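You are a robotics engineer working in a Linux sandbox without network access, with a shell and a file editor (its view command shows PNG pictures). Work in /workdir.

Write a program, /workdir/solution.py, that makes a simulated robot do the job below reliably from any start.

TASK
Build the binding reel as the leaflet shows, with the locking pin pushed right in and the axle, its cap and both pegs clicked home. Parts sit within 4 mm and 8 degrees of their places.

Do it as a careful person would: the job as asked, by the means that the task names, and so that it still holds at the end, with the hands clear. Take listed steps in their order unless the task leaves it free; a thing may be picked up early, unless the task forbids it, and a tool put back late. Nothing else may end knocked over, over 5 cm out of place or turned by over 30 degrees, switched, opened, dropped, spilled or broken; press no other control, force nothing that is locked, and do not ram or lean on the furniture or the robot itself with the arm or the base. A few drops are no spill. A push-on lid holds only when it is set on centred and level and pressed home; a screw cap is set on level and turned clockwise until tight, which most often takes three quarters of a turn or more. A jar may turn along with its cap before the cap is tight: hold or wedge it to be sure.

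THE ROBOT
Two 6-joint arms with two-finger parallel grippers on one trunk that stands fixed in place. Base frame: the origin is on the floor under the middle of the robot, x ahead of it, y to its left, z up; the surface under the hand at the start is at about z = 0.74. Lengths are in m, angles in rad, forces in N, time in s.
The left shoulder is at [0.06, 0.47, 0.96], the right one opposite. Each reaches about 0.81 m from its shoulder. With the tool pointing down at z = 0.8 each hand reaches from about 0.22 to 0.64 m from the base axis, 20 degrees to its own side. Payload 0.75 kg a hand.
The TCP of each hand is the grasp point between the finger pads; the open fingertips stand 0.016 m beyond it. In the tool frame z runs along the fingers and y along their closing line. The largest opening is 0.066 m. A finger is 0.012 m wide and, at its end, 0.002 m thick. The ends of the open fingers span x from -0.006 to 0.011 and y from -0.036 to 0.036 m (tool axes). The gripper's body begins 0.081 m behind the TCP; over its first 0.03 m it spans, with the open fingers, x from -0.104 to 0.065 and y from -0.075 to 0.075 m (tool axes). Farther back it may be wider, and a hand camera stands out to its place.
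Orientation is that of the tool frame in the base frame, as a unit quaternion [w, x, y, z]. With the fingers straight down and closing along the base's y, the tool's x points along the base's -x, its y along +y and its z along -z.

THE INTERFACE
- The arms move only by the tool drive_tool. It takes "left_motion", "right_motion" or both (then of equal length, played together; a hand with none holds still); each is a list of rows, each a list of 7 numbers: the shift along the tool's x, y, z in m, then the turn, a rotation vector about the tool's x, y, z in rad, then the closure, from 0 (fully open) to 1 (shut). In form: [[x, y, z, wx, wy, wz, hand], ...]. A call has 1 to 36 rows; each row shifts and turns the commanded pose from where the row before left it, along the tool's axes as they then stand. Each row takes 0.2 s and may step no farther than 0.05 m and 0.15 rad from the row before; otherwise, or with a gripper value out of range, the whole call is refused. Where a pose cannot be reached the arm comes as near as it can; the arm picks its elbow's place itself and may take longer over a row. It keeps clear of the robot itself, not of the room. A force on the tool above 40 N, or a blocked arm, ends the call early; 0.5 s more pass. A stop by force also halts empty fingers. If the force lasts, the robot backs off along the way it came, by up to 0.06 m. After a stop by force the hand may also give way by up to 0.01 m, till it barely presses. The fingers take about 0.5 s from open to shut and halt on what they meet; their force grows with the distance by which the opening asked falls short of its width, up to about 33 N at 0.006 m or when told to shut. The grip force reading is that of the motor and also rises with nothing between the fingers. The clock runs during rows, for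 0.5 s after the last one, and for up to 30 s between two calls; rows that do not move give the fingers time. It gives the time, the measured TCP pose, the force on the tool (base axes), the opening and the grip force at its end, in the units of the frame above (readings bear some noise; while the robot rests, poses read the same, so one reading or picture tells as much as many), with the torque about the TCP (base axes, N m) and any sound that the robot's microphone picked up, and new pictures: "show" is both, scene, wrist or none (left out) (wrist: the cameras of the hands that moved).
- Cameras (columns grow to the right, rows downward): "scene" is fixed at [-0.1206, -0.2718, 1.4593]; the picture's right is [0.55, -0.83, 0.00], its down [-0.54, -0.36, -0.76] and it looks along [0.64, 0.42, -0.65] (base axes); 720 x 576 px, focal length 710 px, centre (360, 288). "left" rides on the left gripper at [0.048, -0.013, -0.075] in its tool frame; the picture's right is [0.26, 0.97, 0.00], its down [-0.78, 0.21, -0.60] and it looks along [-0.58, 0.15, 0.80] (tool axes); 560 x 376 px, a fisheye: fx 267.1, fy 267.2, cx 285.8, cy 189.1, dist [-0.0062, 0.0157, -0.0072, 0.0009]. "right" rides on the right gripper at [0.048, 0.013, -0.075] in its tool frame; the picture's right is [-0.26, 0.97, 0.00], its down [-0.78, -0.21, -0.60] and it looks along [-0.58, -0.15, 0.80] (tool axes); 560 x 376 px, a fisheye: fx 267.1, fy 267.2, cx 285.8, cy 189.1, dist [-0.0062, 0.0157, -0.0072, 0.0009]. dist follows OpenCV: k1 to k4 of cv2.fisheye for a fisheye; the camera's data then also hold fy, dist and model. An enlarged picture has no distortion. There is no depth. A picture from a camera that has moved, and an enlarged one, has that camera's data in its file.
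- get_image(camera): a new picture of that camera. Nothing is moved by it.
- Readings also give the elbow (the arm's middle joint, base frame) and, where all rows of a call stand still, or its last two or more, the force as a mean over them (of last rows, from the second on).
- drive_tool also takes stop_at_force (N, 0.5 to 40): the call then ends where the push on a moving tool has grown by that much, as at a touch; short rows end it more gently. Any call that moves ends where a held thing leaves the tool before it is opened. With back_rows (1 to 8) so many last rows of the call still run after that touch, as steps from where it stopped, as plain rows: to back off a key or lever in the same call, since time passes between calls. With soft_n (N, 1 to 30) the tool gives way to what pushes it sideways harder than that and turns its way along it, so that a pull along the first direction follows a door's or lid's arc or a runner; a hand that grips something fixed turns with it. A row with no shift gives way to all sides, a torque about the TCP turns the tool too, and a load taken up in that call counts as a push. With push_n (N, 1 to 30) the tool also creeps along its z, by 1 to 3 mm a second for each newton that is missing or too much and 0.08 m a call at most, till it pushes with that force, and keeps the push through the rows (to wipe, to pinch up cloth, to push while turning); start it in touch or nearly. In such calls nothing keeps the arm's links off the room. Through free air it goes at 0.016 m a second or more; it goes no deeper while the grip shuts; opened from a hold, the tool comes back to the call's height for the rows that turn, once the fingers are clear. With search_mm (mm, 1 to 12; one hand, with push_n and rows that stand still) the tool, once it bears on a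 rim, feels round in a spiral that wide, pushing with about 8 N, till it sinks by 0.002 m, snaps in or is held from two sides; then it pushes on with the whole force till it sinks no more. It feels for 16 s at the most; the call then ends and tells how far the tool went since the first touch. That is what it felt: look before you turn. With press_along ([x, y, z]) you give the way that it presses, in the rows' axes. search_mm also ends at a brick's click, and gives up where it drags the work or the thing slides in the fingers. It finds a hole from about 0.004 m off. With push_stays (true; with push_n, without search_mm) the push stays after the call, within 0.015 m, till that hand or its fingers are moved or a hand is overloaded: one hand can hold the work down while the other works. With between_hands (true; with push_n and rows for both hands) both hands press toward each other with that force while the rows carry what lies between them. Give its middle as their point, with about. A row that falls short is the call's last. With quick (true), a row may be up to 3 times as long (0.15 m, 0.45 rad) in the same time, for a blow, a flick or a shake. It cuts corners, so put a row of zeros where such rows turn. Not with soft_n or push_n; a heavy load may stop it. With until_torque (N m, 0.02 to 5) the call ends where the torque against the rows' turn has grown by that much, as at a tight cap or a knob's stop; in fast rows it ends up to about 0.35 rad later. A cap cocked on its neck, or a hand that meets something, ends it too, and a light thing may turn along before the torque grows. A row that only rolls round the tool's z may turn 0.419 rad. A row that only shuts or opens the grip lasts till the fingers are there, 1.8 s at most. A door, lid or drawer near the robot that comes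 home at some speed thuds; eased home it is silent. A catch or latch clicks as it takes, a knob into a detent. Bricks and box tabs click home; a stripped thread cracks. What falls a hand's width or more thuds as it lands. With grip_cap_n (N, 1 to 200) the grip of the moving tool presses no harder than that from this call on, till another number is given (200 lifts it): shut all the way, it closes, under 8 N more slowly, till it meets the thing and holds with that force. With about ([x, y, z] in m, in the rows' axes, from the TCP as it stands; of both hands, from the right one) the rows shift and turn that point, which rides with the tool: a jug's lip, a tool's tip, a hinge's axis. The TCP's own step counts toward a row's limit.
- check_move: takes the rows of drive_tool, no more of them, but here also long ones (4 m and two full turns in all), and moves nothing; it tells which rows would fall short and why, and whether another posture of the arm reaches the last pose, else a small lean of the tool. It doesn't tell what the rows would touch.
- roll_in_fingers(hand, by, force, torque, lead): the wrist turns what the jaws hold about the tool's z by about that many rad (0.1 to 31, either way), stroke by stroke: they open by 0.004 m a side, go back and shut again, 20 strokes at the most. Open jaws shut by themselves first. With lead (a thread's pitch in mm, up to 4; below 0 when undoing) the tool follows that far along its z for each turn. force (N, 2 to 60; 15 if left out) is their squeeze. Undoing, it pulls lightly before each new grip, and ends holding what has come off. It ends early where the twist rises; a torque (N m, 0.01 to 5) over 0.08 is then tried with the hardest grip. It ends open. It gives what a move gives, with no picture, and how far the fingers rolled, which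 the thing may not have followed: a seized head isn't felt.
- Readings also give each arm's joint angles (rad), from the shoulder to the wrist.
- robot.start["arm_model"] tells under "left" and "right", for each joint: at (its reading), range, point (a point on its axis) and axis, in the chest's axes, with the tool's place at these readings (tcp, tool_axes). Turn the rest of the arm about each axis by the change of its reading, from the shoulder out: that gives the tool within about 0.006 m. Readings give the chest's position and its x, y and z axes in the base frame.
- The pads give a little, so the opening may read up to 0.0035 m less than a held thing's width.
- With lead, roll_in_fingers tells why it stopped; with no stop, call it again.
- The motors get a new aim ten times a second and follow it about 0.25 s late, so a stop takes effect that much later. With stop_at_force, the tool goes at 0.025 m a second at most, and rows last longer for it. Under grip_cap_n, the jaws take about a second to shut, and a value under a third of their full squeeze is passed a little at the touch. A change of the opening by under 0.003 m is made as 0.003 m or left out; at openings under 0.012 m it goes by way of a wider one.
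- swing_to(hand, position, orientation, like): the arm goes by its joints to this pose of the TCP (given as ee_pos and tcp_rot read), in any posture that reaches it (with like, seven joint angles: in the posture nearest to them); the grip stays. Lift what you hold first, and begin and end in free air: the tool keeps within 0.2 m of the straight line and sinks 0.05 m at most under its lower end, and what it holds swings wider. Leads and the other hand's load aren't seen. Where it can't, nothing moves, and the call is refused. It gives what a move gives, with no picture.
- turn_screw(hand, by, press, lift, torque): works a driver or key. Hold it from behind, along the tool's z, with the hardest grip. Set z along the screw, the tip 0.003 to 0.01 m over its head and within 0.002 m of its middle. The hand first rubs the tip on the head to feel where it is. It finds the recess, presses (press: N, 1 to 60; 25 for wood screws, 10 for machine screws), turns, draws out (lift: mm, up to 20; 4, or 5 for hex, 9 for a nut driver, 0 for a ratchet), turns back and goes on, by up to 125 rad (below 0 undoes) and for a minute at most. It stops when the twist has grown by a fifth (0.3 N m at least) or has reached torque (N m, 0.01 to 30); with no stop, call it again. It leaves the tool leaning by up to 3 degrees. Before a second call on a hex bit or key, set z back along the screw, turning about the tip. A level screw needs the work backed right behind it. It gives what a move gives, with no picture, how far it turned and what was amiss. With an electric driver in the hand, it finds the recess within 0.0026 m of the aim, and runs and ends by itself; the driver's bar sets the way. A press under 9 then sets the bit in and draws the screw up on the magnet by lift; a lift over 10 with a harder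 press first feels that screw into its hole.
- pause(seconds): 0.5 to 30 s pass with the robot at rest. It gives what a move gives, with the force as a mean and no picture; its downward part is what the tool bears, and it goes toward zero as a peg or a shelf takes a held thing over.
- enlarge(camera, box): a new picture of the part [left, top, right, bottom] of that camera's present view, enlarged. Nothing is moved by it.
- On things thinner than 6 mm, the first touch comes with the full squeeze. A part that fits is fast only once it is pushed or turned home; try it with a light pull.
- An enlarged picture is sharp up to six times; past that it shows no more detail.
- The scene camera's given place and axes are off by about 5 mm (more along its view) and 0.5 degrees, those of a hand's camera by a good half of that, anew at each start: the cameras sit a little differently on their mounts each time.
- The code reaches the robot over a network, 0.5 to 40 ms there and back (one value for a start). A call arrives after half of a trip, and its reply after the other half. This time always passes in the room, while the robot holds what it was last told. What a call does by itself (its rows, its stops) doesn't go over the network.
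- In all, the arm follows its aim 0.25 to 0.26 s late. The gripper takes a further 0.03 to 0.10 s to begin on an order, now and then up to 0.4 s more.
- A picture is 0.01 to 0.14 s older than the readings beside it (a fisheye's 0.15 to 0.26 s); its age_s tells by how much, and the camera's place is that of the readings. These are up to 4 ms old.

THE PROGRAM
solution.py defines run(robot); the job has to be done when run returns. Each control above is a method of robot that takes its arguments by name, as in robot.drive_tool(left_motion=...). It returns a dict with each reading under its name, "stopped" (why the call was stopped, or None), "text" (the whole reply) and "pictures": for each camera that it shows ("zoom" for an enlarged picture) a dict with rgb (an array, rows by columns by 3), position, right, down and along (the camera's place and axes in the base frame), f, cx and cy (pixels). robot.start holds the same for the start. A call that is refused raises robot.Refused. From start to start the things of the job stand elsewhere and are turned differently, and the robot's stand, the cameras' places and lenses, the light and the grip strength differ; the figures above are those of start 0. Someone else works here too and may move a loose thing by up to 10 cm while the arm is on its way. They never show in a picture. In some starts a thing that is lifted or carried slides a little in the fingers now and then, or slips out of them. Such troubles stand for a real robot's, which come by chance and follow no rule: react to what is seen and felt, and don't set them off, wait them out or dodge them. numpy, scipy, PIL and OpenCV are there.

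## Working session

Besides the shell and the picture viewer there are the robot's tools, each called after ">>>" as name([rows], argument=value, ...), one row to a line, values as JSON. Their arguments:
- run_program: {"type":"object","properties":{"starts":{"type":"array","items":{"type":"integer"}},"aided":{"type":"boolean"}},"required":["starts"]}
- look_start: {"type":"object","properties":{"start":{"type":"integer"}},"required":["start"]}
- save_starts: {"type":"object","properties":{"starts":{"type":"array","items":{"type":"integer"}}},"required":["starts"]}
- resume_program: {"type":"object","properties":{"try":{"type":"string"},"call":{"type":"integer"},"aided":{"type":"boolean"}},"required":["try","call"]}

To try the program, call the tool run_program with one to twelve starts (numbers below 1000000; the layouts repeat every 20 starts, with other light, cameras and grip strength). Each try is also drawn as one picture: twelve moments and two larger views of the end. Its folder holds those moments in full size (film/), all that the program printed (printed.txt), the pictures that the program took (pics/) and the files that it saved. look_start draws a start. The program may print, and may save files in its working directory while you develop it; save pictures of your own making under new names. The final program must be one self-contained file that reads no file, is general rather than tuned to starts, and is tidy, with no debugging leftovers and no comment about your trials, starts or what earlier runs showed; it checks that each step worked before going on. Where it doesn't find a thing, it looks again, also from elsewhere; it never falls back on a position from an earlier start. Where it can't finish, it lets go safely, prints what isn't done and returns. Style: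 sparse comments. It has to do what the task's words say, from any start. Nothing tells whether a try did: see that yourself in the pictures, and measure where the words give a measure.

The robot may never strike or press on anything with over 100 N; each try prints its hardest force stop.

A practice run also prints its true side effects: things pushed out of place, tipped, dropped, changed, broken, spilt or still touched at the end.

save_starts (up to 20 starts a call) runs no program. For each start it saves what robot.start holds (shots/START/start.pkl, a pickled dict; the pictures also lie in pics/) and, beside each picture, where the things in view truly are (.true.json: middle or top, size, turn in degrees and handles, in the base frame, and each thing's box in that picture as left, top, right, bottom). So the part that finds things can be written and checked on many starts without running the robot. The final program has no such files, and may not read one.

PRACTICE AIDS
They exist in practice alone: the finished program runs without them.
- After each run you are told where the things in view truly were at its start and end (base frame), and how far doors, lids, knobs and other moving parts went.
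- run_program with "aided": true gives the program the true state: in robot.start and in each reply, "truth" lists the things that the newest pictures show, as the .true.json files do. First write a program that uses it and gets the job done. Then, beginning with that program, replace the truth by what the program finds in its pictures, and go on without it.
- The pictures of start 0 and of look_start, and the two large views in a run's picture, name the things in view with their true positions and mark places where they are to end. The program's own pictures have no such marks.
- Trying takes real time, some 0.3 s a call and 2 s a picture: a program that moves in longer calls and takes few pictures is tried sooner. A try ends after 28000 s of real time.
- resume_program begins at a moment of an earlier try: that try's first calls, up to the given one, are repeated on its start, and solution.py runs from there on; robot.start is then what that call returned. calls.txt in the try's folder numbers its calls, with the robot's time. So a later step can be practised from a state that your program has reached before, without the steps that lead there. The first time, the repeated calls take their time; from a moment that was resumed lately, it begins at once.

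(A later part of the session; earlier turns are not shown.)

```bash
cd /workdir; cat src/job.py
```

```text
NOWHERE = pose((0.39, 0.2, -1))
LOOKOUTS = [np.array([x, y, TABLE]) for x in (0.36, 0.54) for y in np.arange(-0.25, 0.7, 0.22)]


def distance(A, B):
    return np.linalg.norm(apart(A, B) * (1, 1, 1, 0.12, 0.12, 0.12))


class Job:
    def __init__(self, robot):
        self.robot, self.world = robot, World(robot.start)
        self.eyes = Eyes(robot, self.world)
        self.arms = {hand: Arm(robot, self.world, hand) for hand in SIDE}
        self.width, self.worker, self.found, self.passes, self.tried = {}, "left", None, 0, []
        for name in (*SUPPORTS, *PARTS):
            self.world.put(name, None, NOWHERE, doubt(1, 1))
        for name, part in PARTS.items():
            if part.cradle is not None:
                self.world.put(name, part.tray, part.cradle,
                               carried(doubt((1.5, 1.5, 0.5), (1, 1, 4)), pose(R=part.cradle[:3, :3].T)))

    def holds(self, hand):
        return any(self.world.parent[name] == hand for name in PARTS)

    def rest_joints(self, hand):
        return self.world.joints_for(hand, aim((0.3, 0.47 * SIDE[hand] - 0.05, 1.04), -Z, Y))

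    def route(self, hand, path):
        arm = self.arms[hand]
        arm.haven = None
        arm.follow(path, 0.6 if self.holds(hand) else 1)
        arm.haven = arm.pose

    def travel(self, hand, q, alone=False):
        """Move through free air; if there is no direct way, the other arm makes room and this one goes by its rest."""
        for mover in (None, hand) if alone else (None, OTHER[hand], hand):
            path = mover and Room(self.world, mover).route(self.rest_joints(mover))
            if path:
                self.route(mover, path)
            free = Room(self.world, hand, skip=SHAPES).clearance(q, 0.04, -0.02) > 0.02 or mover or alone
            path = free and Room(self.world, hand).route(q)
            if path:
                return self.route(hand, path)
        raise Trouble(f"no free way for the {hand} arm")

    def go(self, hand, T):
        self.travel(hand, self.arms[hand].joints(T))

    def park(self, hand, alone=False):
        if np.abs(self.arms[hand].q - self.rest_joints(hand)).max() > 0.1:
            self.travel(hand, self.rest_joints(hand), alone)

    def open(self, hand, gap):
        """Set the opening of empty fingers, where there is room for it."""
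        arm = self.arms[hand]
        if gap > arm.gap + 0.004 and Room(self.world, hand, gap).clearance(arm.q) < 0.01:
            self.park(hand)
        arm.grip(gap)

    def spot(self, name):
        return at(self.world.pose(name), SHAPES[name].middle), SHAPES[name].radius * 1.1 + 0.008

    def vantage(self, target, distance, shapes=(), way=-Z, hands=SIDE):
        """Bring a camera, if it can be that of a free hand, to look at a point about that way; gives the hand."""
        for hand in sorted(hands, key=lambda hand: (self.holds(hand), SIDE[hand] * (0.06 - target[1]))):
            if np.linalg.norm(self.arms[OTHER[hand]].pose[:2, 3] - target[:2]) < 0.3:
                self.park(OTHER[hand])
            if not self.holds(hand) and self.arms[hand].gap < 0.05:
                self.open(hand, OPENING)
            path = plan_view(self.world, hand, target, distance, shapes, lambda sight: max(sight @ way, 0.05) ** 2)
            if path:
                self.route(hand, path)
                return hand

    def make_sure(self, name):
        """Find a thing once more from close by."""
        for way in (-Z, unit(X - Z)):
            middle, radius = self.spot(name)
            hand = self.vantage(middle, 0.32 if name in SUPPORTS else 0.17, [name], way)
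            if hand:
                self.eyes.look(hand, [other for other in SUPPORTS if other != name and self.world.pose(other)[2, 3] > 0])
                if self.eyes.confirm(hand, name, middle, radius):
                    return True
        return False

    def search(self, name, near):
        """Look for a thing with the scene camera, then with the hands' cameras, first near a point and then all over."""
        print("SEARCH", name, near)
        for hand in SIDE:
            self.park(hand)
        world, near, old, tried = self.world, np.r_[near[:2], TABLE], self.world.pose(name), []
        targets = [near] + sorted(LOOKOUTS, key=lambda target: np.linalg.norm(target - near))
        views = [(near, unit(way)) for way in (Y - Z, -Y - Z, X - Z)]
        for view in [None, (near, -Z), *[(target, -Z) for target in targets[1:3]], *views, *[(t, -Z) for t in targets[3:]]]:
            camera = self.vantage(view[0], 0.3, way=view[1]) if view else "scene"
            sightings = self.eyes.sightings(camera, name, *field_for(world, name)) if camera else []
            for T in [world.pose(camera + " camera") @ seen.pose for seen in sightings[:1 if view is None else 2]]:
                if all(np.linalg.norm(at(T, SHAPES[name].middle) - other) > 0.02 for other in tried):
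                    tried.append(at(T, SHAPES[name].middle))
                    self.eyes.suppose(name, T)
                    if self.make_sure(name):
                        self.found = name
                        return
                    world.put(name, None, old, doubt(1, 1))
        raise Trouble(f"the {name} is nowhere to be seen")

    def survey(self):
        """Find the trays, the base and the bar. Seeing them from several sides also measures the arms' errors."""
        for hand in SIDE:
            self.arms[hand].grip(OPENING)
            self.eyes.calibrate(hand)
        for name, y in (("green tray", -0.1), ("red tray", 0.5), ("base", 0.2)):
            self.search(name, (0.45, y))
        self.eyes.look("scene", SUPPORTS)
        for hand in ("right", "left"):
            if self.vantage(self.spot("base")[0], 0.32, ["base"], unit(-SIDE[hand] * Y - 0.7 * Z), [hand]):
                self.eyes.look(hand, SUPPORTS)
        self.search("bar", self.spot("red tray")[0])
        self.park("left")
        self.eyes.look("scene", SUPPORTS)

    def slide_base(self):
        """Push the base round with the fingertips, to where both hands can work on it."""
        world = self.world
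        for _ in range(40):
            goal, B = base_station(world), world.pose("base")
            rooms = {hand: Room(world, hand) for hand in SIDE}
            print("base off", apart(B, goal)[[0, 1, 5]] * MM[[0, 1, 5]], round(station_rating(rooms, B), 2), round(station_rating(rooms, goal), 2))
            if (distance(B, goal) < 0.035 and self.askew() < 0.25
                    and station_rating(rooms, B) > min(station_rating(rooms, goal) - 0.12, 0.7)):
                return
            plan = plan_shove(world, goal, [hand for hand in SIDE if not self.holds(hand)])
            if not plan:
                break
            try:
                self.shove(*plan)
            except Trouble as trouble:
                self.recover(trouble)
                self.search("base", self.spot("base")[0])
        if self.askew() > 0.45:
            raise Trouble("the base won't go where both hands reach it")

    def askew(self):
        return abs(wrap(yaw_of(self.world.pose("base")) - 3.02))

    def shove(self, shove, hand, T):
        world, arm, B = self.world, self.arms[hand], self.world.pose("base")
        self.park(OTHER[hand])
        arm.grip(0)
        self.go(hand, pose(spatial(-0.012 * track(*planar(B), shove, 0)[1], 0.05)) @ T)
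        world.loosen("base", doubt((1, 1, 0), (0, 0, 0.5)))
        if not self.eyes.look(hand, ["base"]) and not self.eyes.look("scene", ["base"]):
            raise Trouble("the base isn't where it was")
        T, (place, yaw) = level(world.pose("base")) @ inv(level(B)) @ T, planar(world.pose("base"))
        begin, ahead = track(place, yaw, shove, 0)
        arm.line(pose(spatial(-0.012 * ahead)) @ T)
        arm.line(T, 0.3)
        drag, part = BASE_DRAG / np.hypot(1, (np.conj(shove.point) * shove.force).imag / BASE_RADIUS), 0
        for _ in range(10):
            wanted = min(part + 0.012 / shove.length, 1)
            point, ahead = track(place, yaw, shove, wanted)
            goal = pose(spatial(point - begin)) @ T
            stopped = arm.press([(goal, spatial(drag * ahead))], TIP, 0.2)["stopped"]
            lag = (at(goal, TIP) - at(arm.pose, TIP)) @ spatial(ahead)
            travel = (np.conj(ahead) * (track(place, yaw, shove, wanted + 1e-3)[0] - point)).real * 1e3
            part, drag = wanted - lag / travel, drag + np.clip(lag / 0.006, -1, 2)
            print("    step", round(wanted, 2), "lag", round(lag * 1000, 1), "z", round((at(arm.pose, TIP)[2] - TABLE) * 1000), "drag", round(drag, 1), self.robot.last[hand + "_contact_force"])
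            if stopped or drag > 16 or (1 - part) * travel < 0.004:
                break
        print("  shove", hand, np.round(shove, 3), T[:3, 2], "part", round(part, 2), "strain", round(strain(hand, point, ahead), 2))
        place, yaw = shoved(place, yaw, shove, max(part, 0))
        world.put("base", None, flat(place.real, place.imag, TABLE, yaw), doubt((7, 7, 0.3), (0.1, 0.1, 4)))
        arm.line(pose(spatial(-0.01 * ahead)) @ arm.pose)
        arm.leave(raised(arm.pose, 0.06))
        if "base" not in self.eyes.look(hand, ["base", *OWNER]) and not self.eyes.look("scene", ["base"]):
            raise Trouble("the base didn't slide as expected")
        print("  miss", step_of(flat(place.real, place.imag, TABLE, yaw), world.pose("base"))[[0, 1, 5]] * MM[[0, 1, 5]], "of", np.degrees(wrap(yaw - yaw_of(B))).round())

    def look_at(self, camera, name, spot=None):
        """Look at a part together with what carries or takes it; gives the names of those that were seen."""
        names = [name]
        while names[0] != "base":
            names.insert(0, PARTS[names[0]].host)
        return self.eyes.look(camera, names, [spot or self.spot(name)])

    def gripping(self, hand):
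        return abs(self.world.gap[hand] - self.width[hand]) < 0.0035

    def check_grip(self, hand, name):
        if not self.gripping(hand):
            raise Slip(f"the {name} isn't in the fingers")

    def fetch(self, name):
        """Take a part from where it lies, or out of the other hand."""
        world, giver = self.world, self.world.parent[name]
        if giver in SIDE:
            score, choice = Choices(world, name).hand_over()
            if not choice:
                raise Trouble(f"the {name} can't be passed from hand to hand")
            self.go(giver, choice[0])
            hand, (grasp, width, slack, _) = OTHER[giver], choice[1]
        else:
            score, choice = Choices(world, name, self.tried).pick(world.pose(name))
            if not choice:
                raise Trouble(f"the {name} lies where the fingers can't take it")
            hand, (grasp, width, slack, _) = choice
            self.park(OTHER[hand])
        print("fetch", name, "from", giver, hand, round(score, 2), (world.pose(name) @ grasp)[:3, 2])
        arm, self.width[hand] = self.arms[hand], width - 0.001
        self.open(hand, width + (min(slack, 0.014) if giver in SIDE else slack))
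        self.go(hand, world.pose(name) @ grasp @ along(-standoff(name, grasp)))
        if giver in SIDE:
            world.shake(name)
            self.eyes.look(giver, [name], [self.spot(name)])
        seen = self.eyes.look(hand, [giver] * (giver in SUPPORTS) + [name], [self.spot(name)])
        if name not in seen and self.found != name and giver not in SIDE:
            return self.search(name, self.spot(name)[0])
        if giver not in SIDE and Choices(world, name).access(hand, [choice[1]], world.pose(name))[0] < -0.02:
            print("  replan")
            return
        self.found, T = None, world.pose(name) @ grasp
        if slack == SNUG:
            up = world.pose(name)[:3, 2] * np.sign(world.pose(name)[2, 2])
            self.tried.append(T)
            arm.line(pose(0.009 * up) @ T, 0.3)
            print("  trim", arm.trim(pose(0.0055 * up) @ T, TIP, 0.0007) * 1000)
            arm.press([(pose(0.002 * up) @ T, 0 * Z), (T, -4 * up)], TIP)
        else:
            arm.line(T @ along(-0.004), 0.3)
            print("  trim", arm.trim(T, TIP, 0.001, tries=6) * 1000)
        arm.grip(0)
        print("  gap", arm.gap, "off", step_of(T, arm.pose) * MM)
        if not self.gripping(hand):
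            arm.grip(max(arm.gap, width) + min(slack, 0.014))
            world.loosen(name, 9 * world.play(name))
            raise Slip(f"the fingers missed the {name}")
        world.attach(name, hand)
        tips = grasp @ pose(TIP)
        world.loosen(name, carried(doubt((1.5, 3, 1.5), (4, 3, 4)), tips))
        centred = np.linalg.inv(carried(doubt((50, 0.4, 50), (1.5, 50, 1.5)), tips))
        world.observe(hand, name, Fit(inv(grasp), centred, np.zeros(6), 1, 1, 0))
        if giver in SIDE:
            arm.haven = None
            self.arms[giver].grip(self.width[giver] + 0.008)
            self.arms[giver].leave(self.arms[giver].pose @ along(-0.06))
        else:
            arm.leave(raised(arm.pose, 0.05))
        self.check_grip(hand, name)
        self.eyes.look(hand, [name], [self.spot(name)])
        print("  in hand", step_of(inv(grasp), world.local[name]) * MM)

    def hold_down(self, hand, target):
        """Press the base on the table with shut fingertips, so that it stands a push from the side."""
        arm = self.arms[hand]
        arm.grip(0)
        T, path = plan_hold_down(self.world, hand, target)
        if not path:
            raise Trouble("no room to hold the base down")
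        print("hold down", at(inv(self.world.pose("base")) @ T, TIP), T[:3, 2])
        self.route(hand, path)
        arm.line(raised(T, 0.003), 0.3)
        for force in (4, 9, 13, 17, 21):
            r = arm.press([(raised(T, -0.002), -Z * force)], TIP)
            if r[hand + "_contact_force"][2] > 19:
                break
        print("  holding", r[hand + "_contact_force"], apart(arm.pose, T) * MM)
        return arm

    def spin(self, name):
        """How a part is turned about its line, where that matters."""
        seat = self.world.pose(PARTS[name].host) @ place_on_host(name, PARTS[name].place)
        return spun((name == "crank disc") * yaw_of(inv(seat) @ self.world.pose(name)))

    def assume(self, name, proud):
        """Take it that a part is on the line to its seat, that far out."""
        part = PARTS[name]
        seat = place_on_host(name, part.place) @ self.spin(name)
        self.world.put(name, part.host, seat @ along(proud), doubt((0.4, 0.4, 2), (1, 1, 8 if name in WHEELS else 0.5)))
        self.world.shake("base", part.host, *["post"] * (part.host == "axle"))
        for other in WHEELS:
            if self.world.parent[other] == part.host and other != name and self.proud(other) > proud + 0.001:
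                self.world.local[other] = self.world.local[other] @ along(proud - self.proud(other))

    def proud(self, name):
        """How far a part stands out from its seat."""
        return (inv(place_on_host(name, PARTS[name].place)) @ self.world.local[name])[2, 3]

    def review(self, name):
        """See where on its line a part is that has been let go of; tells whether it is there at all."""
        if [camera for camera in (self.worker, "scene") if name in self.look_at(camera, name)]:
            return True
        believed, (middle, radius) = self.proud(name), self.spot(name)
        for way in (-Y - Z, X - Z, Y - Z):
            hand = self.vantage(middle, 0.17, [name], unit(way))
            if hand and name in self.look_at(hand, name):
                return True
            pics = hand and self.eyes.shoot(hand, [(middle, radius + PARTS[name].stroke / 2)])
            for proud in np.arange(0, PARTS[name].stroke, 0.008) if hand else ():
                self.assume(name, proud)
                if self.eyes.measure(hand, pics, name):
                    return True
            self.assume(name, believed)
        return False

    def lose(self, name):
        near = self.spot(name)[0]
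        self.world.put(name, None, NOWHERE, doubt(1, 1))
        self.search(name, near)

    def recover(self, trouble=None):
        """Take both hands back to free air."""
        if trouble:
            print(f"Trying again: {trouble}.")
        for arm in self.arms.values():
            try:
                arm.relax()
                if arm.haven is not None:
                    arm.leave(arm.haven)
            except Trouble:
                arm.haven = None

    def take_stock(self, name):
        """Look afresh at the base, at what it carries and at the part whose turn it is."""
        self.search("base", self.spot("base")[0])
        built = self.world.family("base")
        self.world.shake(*built)
        self.eyes.look("scene", built, [self.spot("base")])
        if self.world.parent[name] in (None, *OWNER):
            self.lose(name)

    def next_step(self, name, count, pushes):
        """Do what a part needs next; tells whether it is home."""
        world, part, parent = self.world, PARTS[name], self.world.parent[name]
        if parent in SIDE and not self.gripping(parent):
            self.lose(name)
        elif parent in SIDE:
            score, place = plan_place(world, parent, name, Grasp(inv(world.local[name]), world.gap[parent]))
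            print("place", name, round(score, 2), score > 0 and (world.pose("base") @ place @ inv(world.local[name]))[:3, 2])
            if score > 0:
                Fitting(self, parent, name, place).run(count)
            else:
                self.passes += 1
                if self.passes > 4:
                    raise Trouble(f"neither hand can bring the {name} to its place")
                self.fetch(name)
        elif world.pose(name)[2, 3] < 0:
            self.lose(name)
        elif parent != part.host:
            self.fetch(name)
        elif not self.review(name):
            self.lose(name)
        else:
            proud = self.proud(name)
            print("  proud", proud * 1000, step_of(place_on_host(name, part.place), world.local[name]) * MM, world.clicks > count)
            if name in CLICKS:
                home = world.clicks > count or (len(pushes) > 2 and proud < 0.001)
            else:
                home = proud < (0.03 if name == "roll" else 0.0015 + 0.0005 * len(pushes))
            if home:
                return True
            pushes.append(proud)
            Push(self, name).run(count)

    def mount(self, name):
        count, pushes, troubles, self.passes, self.tried = self.world.clicks, [], [], 0, []
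        for _ in range(50):
            try:
                if self.next_step(name, count, pushes):
                    return
            except Trouble as trouble:
                troubles.append(str(trouble))
                if troubles.count(str(trouble)) > (10 if isinstance(trouble, Slip) else 2):
                    raise
                self.recover(trouble)
                if troubles.count(str(trouble)) == 2 and not isinstance(trouble, Slip):
                    self.take_stock(name)
        raise Trouble(f"the {name} won't go home")

    def put_down(self, hand, name):
        arm = self.arms[hand]
        score, T = plan_put_down(self.world, hand, name)
        if score > 0:
            self.go(hand, raised(T, 0.05))
            arm.line(T, 0.2)
            arm.grip(arm.gap + 0.012)
            self.world.attach(name, None)
            arm.leave(raised(arm.pose, 0.06))

    def finish(self):
        """Lay down what is still held and take the hands out of the way."""
        for hand in SIDE:
            try:
                for name in PARTS:
                    if self.world.parent[name] == hand:
                        self.put_down(hand, name)
                self.park(hand)
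            except Trouble as trouble:
                print(f"The {hand} hand stays where it is: {trouble}.")


def run(robot):
    job, undone = Job(robot), list(PARTS)
    try:
        job.survey()
        job.slide_base()
        while undone:
            job.mount(undone[0])
            undone.pop(0)
    except (Trouble, robot.Refused) as trouble:
        print(f"Giving up: {trouble}. Not in place: {', '.join(undone)}.")
        job.recover()
    job.finish()
```

```bash
cd /workdir; cat src/fitting.py
```

```text
CLICKS = "axle", "cap", "first peg", "second peg"


class Thrust:
    """One hand moving a part along the line that leads to its seat."""

    def __init__(self, job, hand, name, place):
        self.job, self.world, self.arm, self.hand, self.name = job, job.world, job.arms[hand], hand, name
        self.part, self.local, job.worker = PARTS[name], place_on_host(name, place), hand

    @property
    def seat(self):
        return self.world.pose(self.part.host) @ self.local

    @property
    def off(self):
        """Where the point that bears the force is from its last place, in the seat's axes."""
        return at(inv(self.seat) @ self.arm.pose, self.point) - at(self.grasp, self.point)

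    def tool(self, P):
        return self.seat @ P @ self.grasp

    def press(self, steps):
        """Take the part through (pose, force along its way) steps."""
        reply = self.arm.press([(self.tool(P), -self.seat[:3, 2] * force) for P, force in steps], self.point)
        print("  press", round(steps[-1][0][2, 3] * 1000, 1), steps[-1][1], "off", self.off * 1000, "F", reply[self.hand + "_contact_force"] @ self.seat[:3, :3], "W" * (len(steps) > 5))

    def advance(self, depth):
        """Go on to that distance from the seat in light steps; tells whether the part got there."""
        stuck = 0
        while (before := self.off[2]) > depth + 0.0015:
            if stuck > 3:
                return False
            if stuck:
                self.press(self.coax(before - 0.002, stuck))
            else:
                self.press([(along(max(before - 0.005, depth)), 1.5)])
            stuck = 0 if before - self.off[2] > 0.0012 else stuck + 1
        return True

    def click(self, count):
        """Press ever harder till more than `count` clicks have been heard."""
        if self.name not in CLICKS or self.world.clicks > count:
            return
        helper = self.name in BRACED and self.job.hold_down(OTHER[self.hand], self.seat[:3, 3])
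        for force in (4, 7, 9, 11, 13, 16, 19, 22):
            self.press([(along(self.off[2] - 0.0015), force)])
            if self.world.clicks > count or self.off[2] < -0.012:
                break
        self.arm.relax()
        if helper:
            helper.relax()
            helper.leave(helper.haven)
            self.job.park(helper.hand, alone=True)


class Push(Thrust):
    """Shut fingertips pushing a part the rest of its way."""

    point = TIP

    def __init__(self, job, name):
        place = PARTS[name].place @ job.spin(name)
        score, (hand, self.grasp) = plan_push(job.world, name, job.world.pose(PARTS[name].host) @ place_on_host(name, place))
        print("push", name, hand, round(score, 2))
        if score <= 0:
            raise Trouble(f"no room to push the {name} home")
        super().__init__(job, hand, name, place)

    def coax(self, depth, level):
        return [(along(depth), 1.5 + 1.2 * level)]

    def run(self, count):
        job = self.job
        job.park(OTHER[self.hand])
        self.arm.grip(0)
        job.go(self.hand, self.tool(along(job.proud(self.name) + 0.03)))
        job.look_at(self.hand, self.name)
        self.arm.trim(self.tool(along(job.proud(self.name) + 0.005)), TIP, 0.001, self.seat[:3, 2])
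        self.advance(-0.002)
        self.click(count)
        job.assume(self.name, max(self.off[2], 0))
        self.arm.leave(self.tool(along(self.off[2] + 0.035)))


class Fitting(Thrust):
    """One hand putting the part that it holds into its place."""

    def __init__(self, job, hand, name, place):
        super().__init__(job, hand, name, place)
        self.nose, self.cameras = Z * SHAPES[name].corners[:, 2].min(), ["scene", hand]

    @property
    def grasp(self):
        return inv(self.world.local[self.name])

    @property
    def point(self):
        return at(self.world.local[self.name], self.nose)

    @property
    def mouth(self):
        return at(self.seat, self.nose + Z * self.part.stroke)

    def look(self, cameras):
        """The cameras that saw both the part and what takes it."""
        self.job.check_grip(self.hand, self.name)
        self.world.shake(self.name)
        middle = (self.mouth + at(self.world.pose(self.name), self.nose)) / 2
        radius = max(0.035, np.abs(SHAPES[self.name].corners[:, :2]).max() * 1.25)
        return [camera for camera in cameras
                if {self.name, self.part.host} <= self.job.look_at(camera, self.name, (middle, radius))]

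    def coax(self, depth, level):
        circle = 0.001 * (level + 0.3) * np.exp(1j * np.linspace(0, 2 * np.pi, 9))
        return [(pose(p), 1.5 + 0.5 * level) for p in spatial(np.r_[circle, 0], depth)]

    def entry(self, height):
        """The part's pose before its hole. The post's foot has no lead-in, so it goes in by one corner."""
        return self.cornered(0.0022, height, 1) if self.name == "post" else along(self.part.stroke + height)

    def cornered(self, inset, height, lean):
        corner = np.array([0.012, 0.02, 0])
        tilt = rot(np.array([-0.065, 0.11, 0]) * lean)
        return pose(corner + (-inset, -inset, self.part.stroke + height), tilt) @ pose(-corner)

    def call_helper(self):
        """Bring the other hand's camera to where it sees what this hand's camera can't."""
        other, axis = OTHER[self.hand], self.seat[:3, 2]
        first = unit(self.mouth - self.world.pose(self.hand + " camera")[:3, 3])
        blind = unit(first - axis * (first @ axis))
        path = plan_view(self.world, other, self.mouth, 0.17, [self.name, self.part.host],
                         lambda sight: 0.1 + np.linalg.norm(np.cross(sight, blind)) ** 2)
        if path:
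            self.job.route(other, path)
            self.cameras = [other, "scene", self.hand]

    def line_up(self):
        for _ in range(4):
            seen = self.look(self.cameras)
            if len(seen) < 2 and len(self.cameras) < 3:
                self.call_helper()
                seen = self.look(self.cameras)
            if not seen:
                return False
            miss = self.off - at(self.entry(0.003), self.nose) + self.nose
            print("  miss", miss * 1000, step_of(self.seat @ self.entry(0), self.world.pose(self.name))[3:] * 57.3, seen)
            if np.hypot(*miss[:2]) < 0.0012 and abs(miss[2]) < 0.0025:
                break
            left = self.arm.trim(self.tool(self.entry(0.003)), self.point, 0.0006, self.seat[:3, 2])
            print("  trim", left * 1000)
            if np.linalg.norm(miss) < 0.008 and left < 0.0014:
                break
        return True

    def engage(self):
        """Lead the part a little way into its hole; tells whether it went."""
        stroke = self.part.stroke
        if self.name == "post":
            self.press([(self.cornered(0.0022, -0.002, 1), 0.5)])
            self.press([(self.cornered(-0.003, -0.004, 1), 1.5)])
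            self.press([(self.cornered(-0.002, -0.006, 0.6), 2), (self.cornered(-0.001, -0.009, 0.2), 2)])
        else:
            self.press([(along(stroke), 0), (along(stroke - 0.002), 0.5)])
        if not self.advance(stroke - 0.008):
            return False
        self.look([self.hand])
        print("  engaged", self.off * 1000)
        return self.off[2] < stroke - 0.003 and np.hypot(*self.off[:2]) < 0.005

    def release(self):
        arm, back = self.arm, standoff(self.name, self.grasp)
        depth = max(self.off[2], 0)
        arm.relax()
        arm.grip(self.job.width[self.hand] + 0.009)
        self.job.assume(self.name, depth)
        arm.haven = arm.pose @ along(-back)
        arm.leave(arm.haven)

    def run(self, count):
        """Put the part in and let go of it."""
        job, short = self.job, SHORT.get(self.name, 0)
        job.go(self.hand, self.tool(self.entry(0.03)))
        if not self.look([self.hand]) and not self.look(["scene"]):
            self.call_helper()
            if not self.look(self.cameras[:1]):
                job.search("base", job.spot("base")[0])
                job.slide_base()
                raise Trouble(f"the {self.name} and its place couldn't be seen together")
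        for attempt in range(4):
            self.arm.line(self.tool(self.entry(0.007)), 0.3)
            if attempt == 1:
                self.call_helper()
            if self.line_up() and self.engage() and (self.advance(short) or self.off[2] < short + 0.005):
                break
        else:
            raise Trouble(f"the {self.name} won't go in")
        try:
            if not short:
                self.press([(along(self.off[2] - 0.003), 3)])
            self.click(count)
        finally:
            self.release()
```

```bash
cd /workdir; cat src/arm.py src/parts.py src/world.py
```

```text
OPENING = 0.066
# For each joint: N m/rad, and in rad the usual and greatest lag by friction, the lag at rest and the least step.
STIFFNESS = np.array([64, 200, 170, 52, 90, 6.0])
SLACK = np.array([2.5, 13, 5, 3, 4.5, 4]) / 1000
BAND = np.array([4.5, 18, 11, 7, 7, 7]) / 1000
SAG = np.array([0, -8, 0, 0, -4, 0]) / 1000
JUMP = np.array([2.5, 2.5, 2.5, 5, 5, 6]) / 1000


class Trouble(Exception):
    pass


class Slip(Trouble):
    pass


class Arm:
    """Drives one arm by its joints and makes up for their friction and give."""

    def __init__(self, robot, world, hand):
        self.robot, self.world, self.hand = robot, world, hand
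        self.aim, self.closure, self.haven = self.q.copy(), 0.0, None

    @property
    def q(self):
        return self.world.q[self.hand]

    @property
    def pose(self):
        return self.world.pose(self.hand)

    @property
    def gap(self):
        return self.world.gap[self.hand]

    def joints(self, T):
        q = self.world.joints_for(self.hand, T)
        if q is None:
            raise Trouble(f"the {self.hand} hand can't reach that far")
        return q

    def drive(self, aims=(), rest=0, pace=1.0, **options):
        rows, last = [], self.aim
        for goal in aims:
            reach = np.abs(jacobian(self.hand, last)[:3] * (goal - last)).sum() / 0.05 + np.abs(goal - last).sum() / 0.15
            path = [fk(self.hand, q) for q in np.linspace(last, goal, int(3 * reach / pace) + 2)]
            begin = path[0]
            for T, after in zip(path[1:], path[2:] + [None]):
                d = None if after is None else step_of(begin, after) / pace
                if d is None or np.linalg.norm(d[:3]) > 0.045 or np.linalg.norm(d[3:]) > 0.14:
                    rows.append([*map(float, step_of(begin, T)), self.closure])
                    begin = T
            last = goal
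        rows += [[0.0] * 6 + [self.closure]] * rest
        self.aim = last.copy()
        for i in range(0, len(rows), 36):
            reply = self.robot.drive_tool(**{self.hand + "_motion": rows[i:i + 36]}, **options)
            self.world.read(reply)
            if "out of reach" in reply["text"]:
                self.aim = self.q + SAG
                raise Trouble(f"the {self.hand} arm fell short")
            if reply["stopped"]:
                self.aim = self.q.copy()
                break
        return reply

    def follow(self, path, pace=1.0, tries=4):
        """Move through free air along these joint angles."""
        way = np.clip((path[-1] - [self.q, *path][max(len(path) - 4, 0)]) / 0.01, -1, 1)
        lags = [SAG + SLACK * np.clip((b - a) / 0.005, -1, 1) for a, b in zip([self.q, *path], path)]
        gap, reply = self.gap, self.drive(np.add(path, lags), 1, pace)
        if reply["stopped"]:
            if "left the tool" not in reply["stopped"]:
                raise Trouble(f"the {self.hand} arm was stopped: {reply['stopped']}")
            # A thing held by its rim may be reported lost while the fingers still have it.
            if not tries or abs(self.gap - gap) > 0.002:
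                raise Slip(f"the {self.hand} hand lost its load")
            reached = np.argmin(np.linalg.norm(np.subtract(path, self.q), axis=1))
            return self.follow(path[min(reached + 1, len(path) - 1):], pace, tries - 1)
        # The robot's own aim is not told, so the lag that shows corrects what is believed of it.
        excess = self.aim - self.q - lags[-1]
        self.aim -= np.where(np.abs(way) == 1, excess - np.clip(excess / 2, -0.003, 0.003), 0)

    def line(self, T, pace=0.5):
        start = self.pose
        d = apart(T, start)
        n = int(max(np.linalg.norm(d[:3]) / 0.02, np.linalg.norm(d[3:]) / 0.1)) + 1
        self.follow([self.joints(nudged(start, d * i / n)) for i in range(1, n + 1)], pace)

    def leave(self, T):
        """End a piece of close work at a pose in free air."""
        self.line(T, 0.3)
        self.haven = None

    def trim(self, T, point, within, loose=None, tries=10):
        """Bring a point of the tool to where it is at pose T, moving only joints whose least step helps."""
        if np.linalg.norm(apart(T, self.pose) * (1, 1, 1, 0.1, 0.1, 0.1)) > 0.008:
            self.line(T, 0.3)
        weight = np.diag([1, 1, 1, 0.04, 0.04, 0.04])
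        if loose is not None:
            weight[:3, :3] -= 0.7 * np.outer(loose, loose)
        boost = np.zeros(6)
        for _ in range(tries):
            error = weight @ apart(T @ pose(point), self.pose @ pose(point))
            if np.linalg.norm(error) < within:
                break
            J = jacobian(self.hand, self.q + self.world.offsets[self.hand])
            J[:3] += np.cross(J[3:].T, self.pose[:3, :3] @ point).T
            J = weight @ J
            best = np.inf, None
            for chosen in (np.arange(1, 64)[:, None] >> np.arange(6) & 1) > 0:
                step = np.zeros(6)
                step[chosen] = np.linalg.lstsq(np.vstack([J[:, chosen], 0.01 * np.eye(6)[chosen][:, chosen]]),
                                               np.r_[error, np.zeros(chosen.sum())], None)[0]
                step = np.sign(step) * np.maximum(np.abs(step), JUMP)
                cost = ((error - J @ step) ** 2).sum() + ((J * JUMP * 0.6 * chosen) ** 2).sum()
                best = min(best, (cost, step), key=lambda pair: pair[0])
            step, before = best[1], self.q
            way = np.sign(step)
            resting = self.q + SAG + np.clip(self.aim - self.q - SAG, -0.5 * SLACK, 0.5 * SLACK)
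            self.drive([np.where(way, self.q + step + SAG + way * SLACK + boost * (boost * way > 0), resting)], 1)
            self.aim = self.q + SAG + np.clip(self.aim - self.q - SAG, -BAND, BAND)
            boost = np.where(way * (self.q - before) < 0.4 * np.abs(step), boost * (boost * way > 0) + way * 0.002, 0)
            boost = np.clip(boost, SLACK - BAND - 0.002, BAND - SLACK + 0.002)
        return np.linalg.norm(weight @ apart(T @ pose(point), self.pose @ pose(point)))

    def give(self, force, point=(0, 0, 0), torque=(0, 0, 0)):
        """How far the joints' aims must lead for the tool to exert this force and torque."""
        torque = torque + np.cross(self.pose[:3, :3] @ point, force)
        return jacobian(self.hand, self.q + self.world.offsets[self.hand]).T @ np.r_[force, torque] / STIFFNESS

    def press(self, steps, point, pace=0.15, **options):
        """Go through (pose, force) steps, bearing with that force at a point of the tool."""
        aims, last = [], self.q
        for T, force in steps:
            q = self.joints(T)
            aims.append(q + SAG + SLACK * np.clip((q - last) / 0.003, -1, 1) + self.give(force, point))
            last = q
        return self.drive(aims, 1, pace, **options)

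    def relax(self):
        return self.drive([self.q + SAG], 1)

    def grip(self, gap):
        self.closure = float(np.clip(1 - gap / OPENING, 0, 1))
        return self.drive(rest=3)


TABLE, TRAY, DECK = 0.74, 0.748, 0.022
SOCKET = np.array([-0.08, 0.022, DECK])
PEG_HOLES = np.array([[-0.05, -0.062, DECK], [0.002, -0.062, DECK]])
PIN_HEIGHT, AXLE_HEIGHT = 0.015, 0.1
HANDLE = np.array([0.027, 0, 0])
TIP = np.array([0.0037, 0.0, 0.0164])


def span(middle, half):
    return middle - half, middle + half


def base_shape():
    x, y, _ = SOCKET
    s = Shape().box(span(0, 0.13), span(0, 0.085), (0.002, DECK), WALNUT, foot=0.4)
    s.box(span(x, 0.0237), span(y, 0.0317), (DECK, 0.0517), WALNUT, foot=0.3, sides=0.6)
    s.frame(span(x, 0.0124), span(y, 0.0205), 0.0517, hole=True)
    for k in (1, -1):
        s.bore((x, y + k * 0.0317, DECK + PIN_HEIGHT), Y, 0.005, 0.4)
    for hole in PEG_HOLES:
        s.bore(hole, Z, 0.0042)
    return s


def post_shape():
    s = Shape().box(span(0, 0.0119), span(0, 0.0199), (0, 0.12), WOOD)
    s.bore((0, 0.0199, PIN_HEIGHT), Y, 0.0048).bore((0, -0.0199, PIN_HEIGHT), Y, 0.0048)
    return s.bore((0.0122, 0, AXLE_HEIGHT), X, 0.013).bore((0.0122, 0, AXLE_HEIGHT), X, 0.0054, 0.6)


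def wheel(radius, half, colour, bevel, mouth):
    s = Shape().rod(span(0, half), radius, colour, (bevel, bevel))
    return s.bore(Z * half, Z, mouth).bore(-Z * half, Z, mouth)


def peg_shape():
    s = Shape().rod((0.012, 0.042), 0.007, WOOD).rod((0, 0.012), 0.004, WOOD, (0.0015, 0), (1, 0))
    return s.rod((0.042, 0.056), 0.004, WOOD, (0, 0.0015), (0, 1))


def bar_shape():
    s = Shape().box(span(0, 0.0379), span(0, 0.0108), (0, 0.0119), WALNUT, foot=0.5)
    return s.bore((0.026, 0, 0.0119), Z, 0.0046).bore((-0.026, 0, 0.0119), Z, 0.0046)


def tray_shape(colour, cradles):
    s = Shape(0.0008).block(span(0, 0.145), span(0, 0.12), (0, 0.008), colour)
    for k in (1, -1):
        s.block(span(k * 0.1475, 0.0025), span(0, 0.125), (0, 0.009), WOOD)
        s.block(span(0, 0.15), span(k * 0.1225, 0.0025), (0, 0.009), WOOD)
    for x, y, dx, dy, top in np.array(cradles) / 1000:
        s.block(span(x, dx), span(y, dy), (0.008, top), WOOD)
    s.frame(span(0, 0.15), span(0, 0.125), 0.009, 0.5).frame(span(0, 0.15), span(0, 0.125), 0, 0.3)
    return s.frame(span(0, 0.145), span(0, 0.12), 0.009)


def with_handle(shape):
    return shape.rod((0.004, 0.03), 0.0065, WOOD, (0, 0.0015), (0.5, 1), HANDLE[:2])


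SHAPES = {
    # The cradles' blocks: middle, half size and top, in mm.
    "red tray": tray_shape(PINK, [
        (85, 70, 29, 21, 28), (100, -20, 10, 10, 24), (100, -80, 10, 10, 24), (-96, 75, 7, 12, 13),
        (-33, 68.5, 4, 2.5, 17), (-33, 81.5, 4, 2.5, 17), (-54.5, -4, 4, 4, 26), (-35.5, -4, 4, 4, 26),
        (-54.5, -70, 4, 4, 26), (-35.5, -70, 4, 4, 26)]),
    "green tray": tray_shape(GREEN, [
        (-70, 52, 16, 7, 13), (-70, 52, 6, 14, 13.5), (-70, -29, 16, 8, 13.5), (-70, -30, 6, 16, 13.5),
        (75, 81, 20, 10, 30), (75, 81, 30, 4, 14), (75, 14, 15, 22, 23), (75, 14, 26, 15, 14),
        (75, -54, 20, 10, 30), (75, -54, 30, 4, 14)]),
    "base": base_shape(),
    "post": post_shape(),
    "pin": Shape().rod((0, 0.066), 0.004, BRASS, (0.0015, 0), (1, 0)).rod((0.066, 0.086), 0.009, RED, (0, 0.002)),
    "axle": Shape().rod((0, 0.104), 0.005, ANY, (0.0015, 0.0015)).rod((0.016, 0.0205), 0.008, ANY),
    "spacer": wheel(0.013, 0.008, BLACK, 0.0008, 0.007),
    "plain disc": wheel(0.055, 0.004, TEAL, 0.0015, 0.007),
    "roll": wheel(0.0377, 0.016, RED, 0, 0.013),
    "crank disc": with_handle(wheel(0.055, 0.004, YELLOW, 0.0015, 0.007)),
    "cap": Shape(0.00025).rod((0, 0.018), 0.0137, RED, (0.0007, 0.0007)).bore((0, 0, 0), Z, 0.0067)
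                         .rod((0.018, 0.0198), 0.0073, RED, ends=(0, 0.5)),
    "first peg": peg_shape(),
    "second peg": peg_shape(),
    "bar": bar_shape(),
}
KNUCKLE = ((-21, -30), (20, -30), (25, -35), (27.5, -42), (26.5, -49), (21, -56), (18, -81), (-21, -81), (-27, -44))


@lru_cache(256)
def hand_shape(gap_mm):
    s = Shape()
    for k in (1, -1):
        def spot(x, y, z):
            return TIP[0] + x / 1000, k * (gap_mm / 2 + y + 0.1 * (16.4 - z)) / 1000, z / 1000
        s.hull([spot(x, y, 16.4) for x in (-4.8, 4.8) for y in (0.2, 1.2)]
               + [spot(x, y, -30) for x, y in ((-21, 0.2), (19.7, 0.2), (-15, 17.6), (14, 17.6))], BLACK)
        s.hull([spot(x * narrow, y, z) for x, z in KNUCKLE for y, narrow in ((0.2, 1), (19, 0.72))], BLACK)
        s.path([spot(-21.6, 0, -30), spot(-5, 0, 16.4), spot(5, 0, 16.4), spot(20, 0, -30)])
        s.path([spot(4.4, 0, -30), spot(-1.35, 0, -1.25), spot(-11.6, 0, -30)], hole=True)
    s.block(span(0, 0.033), span(0, 0.076), (-0.11, -0.081), BLACK)
    s.block((0.033, 0.065), span(0, 0.036), (-0.105, -0.07), BLACK)
    s.block((-0.121, -0.033), span(0, 0.028), (-0.152, -0.085), BLACK)
    return s.block(span(0, 0.033), span(0, 0.033), (-0.225, -0.11), BLACK)


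def arm_shape(hand, q):
    root, _, elbow, wrist = chain(hand, q)[1][:4]
    return Shape().beam(root, elbow, 0.045).beam(elbow, wrist, 0.035)


def lying(x, y, z, heading):
    """A round part with its z level at that heading and its x pointing down."""
    return flat(x, y, z, np.radians(heading)) @ pose(R=rot(Y * np.pi / 2))


def on_axle(height):
    return lying(SOCKET[0] + 0.012 + height, SOCKET[1], DECK + AXLE_HEIGHT, 0)


# Each part goes in along its -z: where it waits, its place on the base, and how far from that it first engages.
Part = namedtuple("Part", "tray cradle host place stroke")
PARTS = {
    "post": Part("red tray", flat(0.085, 0.07, 0.008, -np.pi / 2), "base", pose(SOCKET), 0.03),
    "pin": Part("red tray", lying(-0.019, 0.075, 0.017, 180), "base",
                lying(SOCKET[0], SOCKET[1] + 0.034, DECK + PIN_HEIGHT, -90), 0.066),
    "axle": Part("red tray", lying(-0.045, 0.024, 0.025, -90), "post", on_axle(-0.016), 0.016),
    "spacer": Part("green tray", lying(-0.07, 0.052, 0.021, -90), "axle", on_axle(0.0143), 0.0817),
    "plain disc": Part("green tray", lying(0.075, 0.081, 0.063, -90), "axle", on_axle(0.0263), 0.0657),
    "roll": Part("green tray", lying(0.075, 0.014, 0.046, -90), "axle", on_axle(0.0463), 0.0577),
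    "crank disc": Part("green tray", lying(0.075, -0.054, 0.063, -90), "axle", on_axle(0.0663), 0.0257),
    "cap": Part("green tray", lying(-0.07, -0.02, 0.022, -90), "axle", on_axle(0.0715), 0.0165),
    "first peg": Part("red tray", pose((0.1, -0.02, 0.008)), "base", pose(PEG_HOLES[0] - 0.012 * Z), 0.012),
    "second peg": Part("red tray", pose((0.1, -0.08, 0.008)), "base", pose(PEG_HOLES[1] - 0.012 * Z), 0.012),
    "bar": Part("red tray", None, "base", pose(PEG_HOLES.mean(0) + 0.03 * Z), 0.014),
}


def place_on_host(name, place):
    host = PARTS[name].host
    return place if host == "base" else inv(PARTS[host].place) @ place


class World:
    """Kalman filter over a tree of frames (hands, cameras, things) and the offsets of the arms' joints."""

    WOBBLE = doubt(0.8, 0.25)

    def __init__(self, start):
        self.q = {hand: read_joints(start, hand) for hand in SIDE}
        self.gap = {hand: start[hand + "_finger_gap"] for hand in SIDE}
        self.offsets = {hand: np.zeros(6) for hand in SIDE}
        self.local, self.parent, self.slot, self.clicks = {}, {}, {}, 0
        self.P = np.zeros((0, 0))
        for hand in SIDE:
            self.reset(hand + " joints", np.diag([0.022, 0.02, 0.022, 0.045, 0.04, 0.06]) ** 2)
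            self.put(hand, None, np.eye(4), self.WOBBLE)

    def reset(self, name, cov):
        if name not in self.slot:
            self.slot[name] = slice(len(self.P), len(self.P) + 6)
            self.P = np.pad(self.P, (0, 6))
        i = self.slot[name]
        self.P[i] = self.P[:, i] = 0
        self.P[i, i] = cov

    def put(self, name, parent, T, cov):
        self.local[name], self.parent[name] = T, parent
        self.reset(name, cov)

    def loosen(self, name, cov):
        self.P[self.slot[name], self.slot[name]] += cov

    def play(self, name):
        """The covariance of a small move that a thing can make unnoticed, where it now is."""
        parent, T = self.parent[name], self.local[name]
        if parent in SIDE:
            return carried(doubt((1.2, 0.15, 1.2), (0.5, 2.5, 0.5)), inv(T) @ pose(TIP))
        if name not in PARTS:
            return doubt((1.5, 1.5, 0.02), (0.02, 0.02, 0.6))
        if parent != PARTS[name].host:
            return carried(doubt((1.5, 1.5, 0.3), (0.7, 0.7, 2)), pose(R=T[:3, :3].T))
        if name == "post":
            return carried(doubt(0.2, (0.6, 1.2, 0.4)), along(PIN_HEIGHT))
        return doubt((0.2, 0.2, 0.2 if name == "axle" else 1.5), (0.7, 0.7, 0.1))

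    def shake(self, *names):
        for name in names:
            self.loosen(name, self.play(name))

    def read(self, reply):
        """Take in new readings. What the joint offsets don't explain of a hand's place changes as it moves."""
        self.clicks += "snap" in reply["text"] or "click" in reply["text"]
        for hand in SIDE:
            q, i = read_joints(reply, hand), self.slot[hand]
            keep = np.exp(-max(np.linalg.norm(q - self.q[hand]) - 0.003, 0) / 0.8)
            self.P[i] *= keep
            self.P[:, i] *= keep
            self.loosen(hand, (1 - keep ** 2) * self.WOBBLE)
            self.local[hand] = stepped(np.eye(4), keep * step_of(np.eye(4), self.local[hand]))
            self.q[hand], self.gap[hand] = q, reply[hand + "_finger_gap"]

    def tool(self, hand, q):
        return fk(hand, q + self.offsets[hand]) @ self.local[hand]

    def joints_for(self, hand, T, margin=0.0):
        q = ik(hand, T @ inv(self.local[hand]), margin)
        return None if q is None else q - self.offsets[hand]

    def pose(self, name):
        if name in SIDE:
            return self.tool(name, self.q[name])
        return np.eye(4) if name is None else self.pose(self.parent[name]) @ self.local[name]

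    def bodies(self):
        found = {name: (shape, self.pose(name)) for name, shape in SHAPES.items() if name in self.local}
        for hand in SIDE:
            found[hand] = hand_shape(round(self.gap[hand] * 1000)), self.pose(hand)
            found[hand + " arm"] = arm_shape(hand, self.q[hand] + self.offsets[hand]), np.eye(4)
        return found

    def family(self, name):
        """A thing and all that it carries."""
        return [name] + [member for child, parent in self.parent.items() if parent == name for member in self.family(child)]

    def slope(self, name):
        """How the frame shifts and turns, in its own axes, with each of the filter's states."""
        if name is None:
            return np.zeros((6, len(self.P)))
        J = adjoint(inv(self.local[name])) @ self.slope(self.parent[name])
        J[:, self.slot[name]] = np.eye(6)
        if name in SIDE:
            back = np.kron(np.eye(2), self.pose(name)[:3, :3].T)
            J[:, self.slot[name + " joints"]] = back @ jacobian(name, self.q[name] + self.offsets[name])
        return J

    def relation(self, a, b):
        M = inv(self.pose(a)) @ self.pose(b)
        return M, self.slope(b) - adjoint(inv(M)) @ self.slope(a)

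    def between(self, a, b):
        """The pose of b in the frame of a, and its covariance in the axes of b."""
        M, J = self.relation(a, b)
        return M, J @ self.P @ J.T

    def attach(self, name, parent):
        (M, J), i = self.relation(parent, name), self.slot[name]
        self.P[i] = J @ self.P
        self.P[:, i] = self.P @ J.T
        self.local[name], self.parent[name] = M, parent

    def observe(self, a, b, seen):
        local, offsets, x = dict(self.local), dict(self.offsets), np.zeros(len(self.P))
        soften = np.linalg.inv(np.eye(6) + seen.info @ doubt(0.08, 0.06))
        info, pull = soften @ seen.info, soften @ seen.pull
        for _ in range(3):
            M, J = self.relation(a, b)
            gain = self.P @ J.T @ np.linalg.inv(np.eye(6) + info @ J @ self.P @ J.T)
            x = gain @ (pull + info @ (J @ x - step_of(seen.pose, M)))
            self.local = {name: stepped(T, x[self.slot[name]]) for name, T in local.items()}
            self.offsets = {hand: offsets[hand] + x[self.slot[hand + " joints"]] for hand in SIDE}
        self.P -= gain @ info @ J @ self.P
        self.P = (self.P + self.P.T) / 2
```

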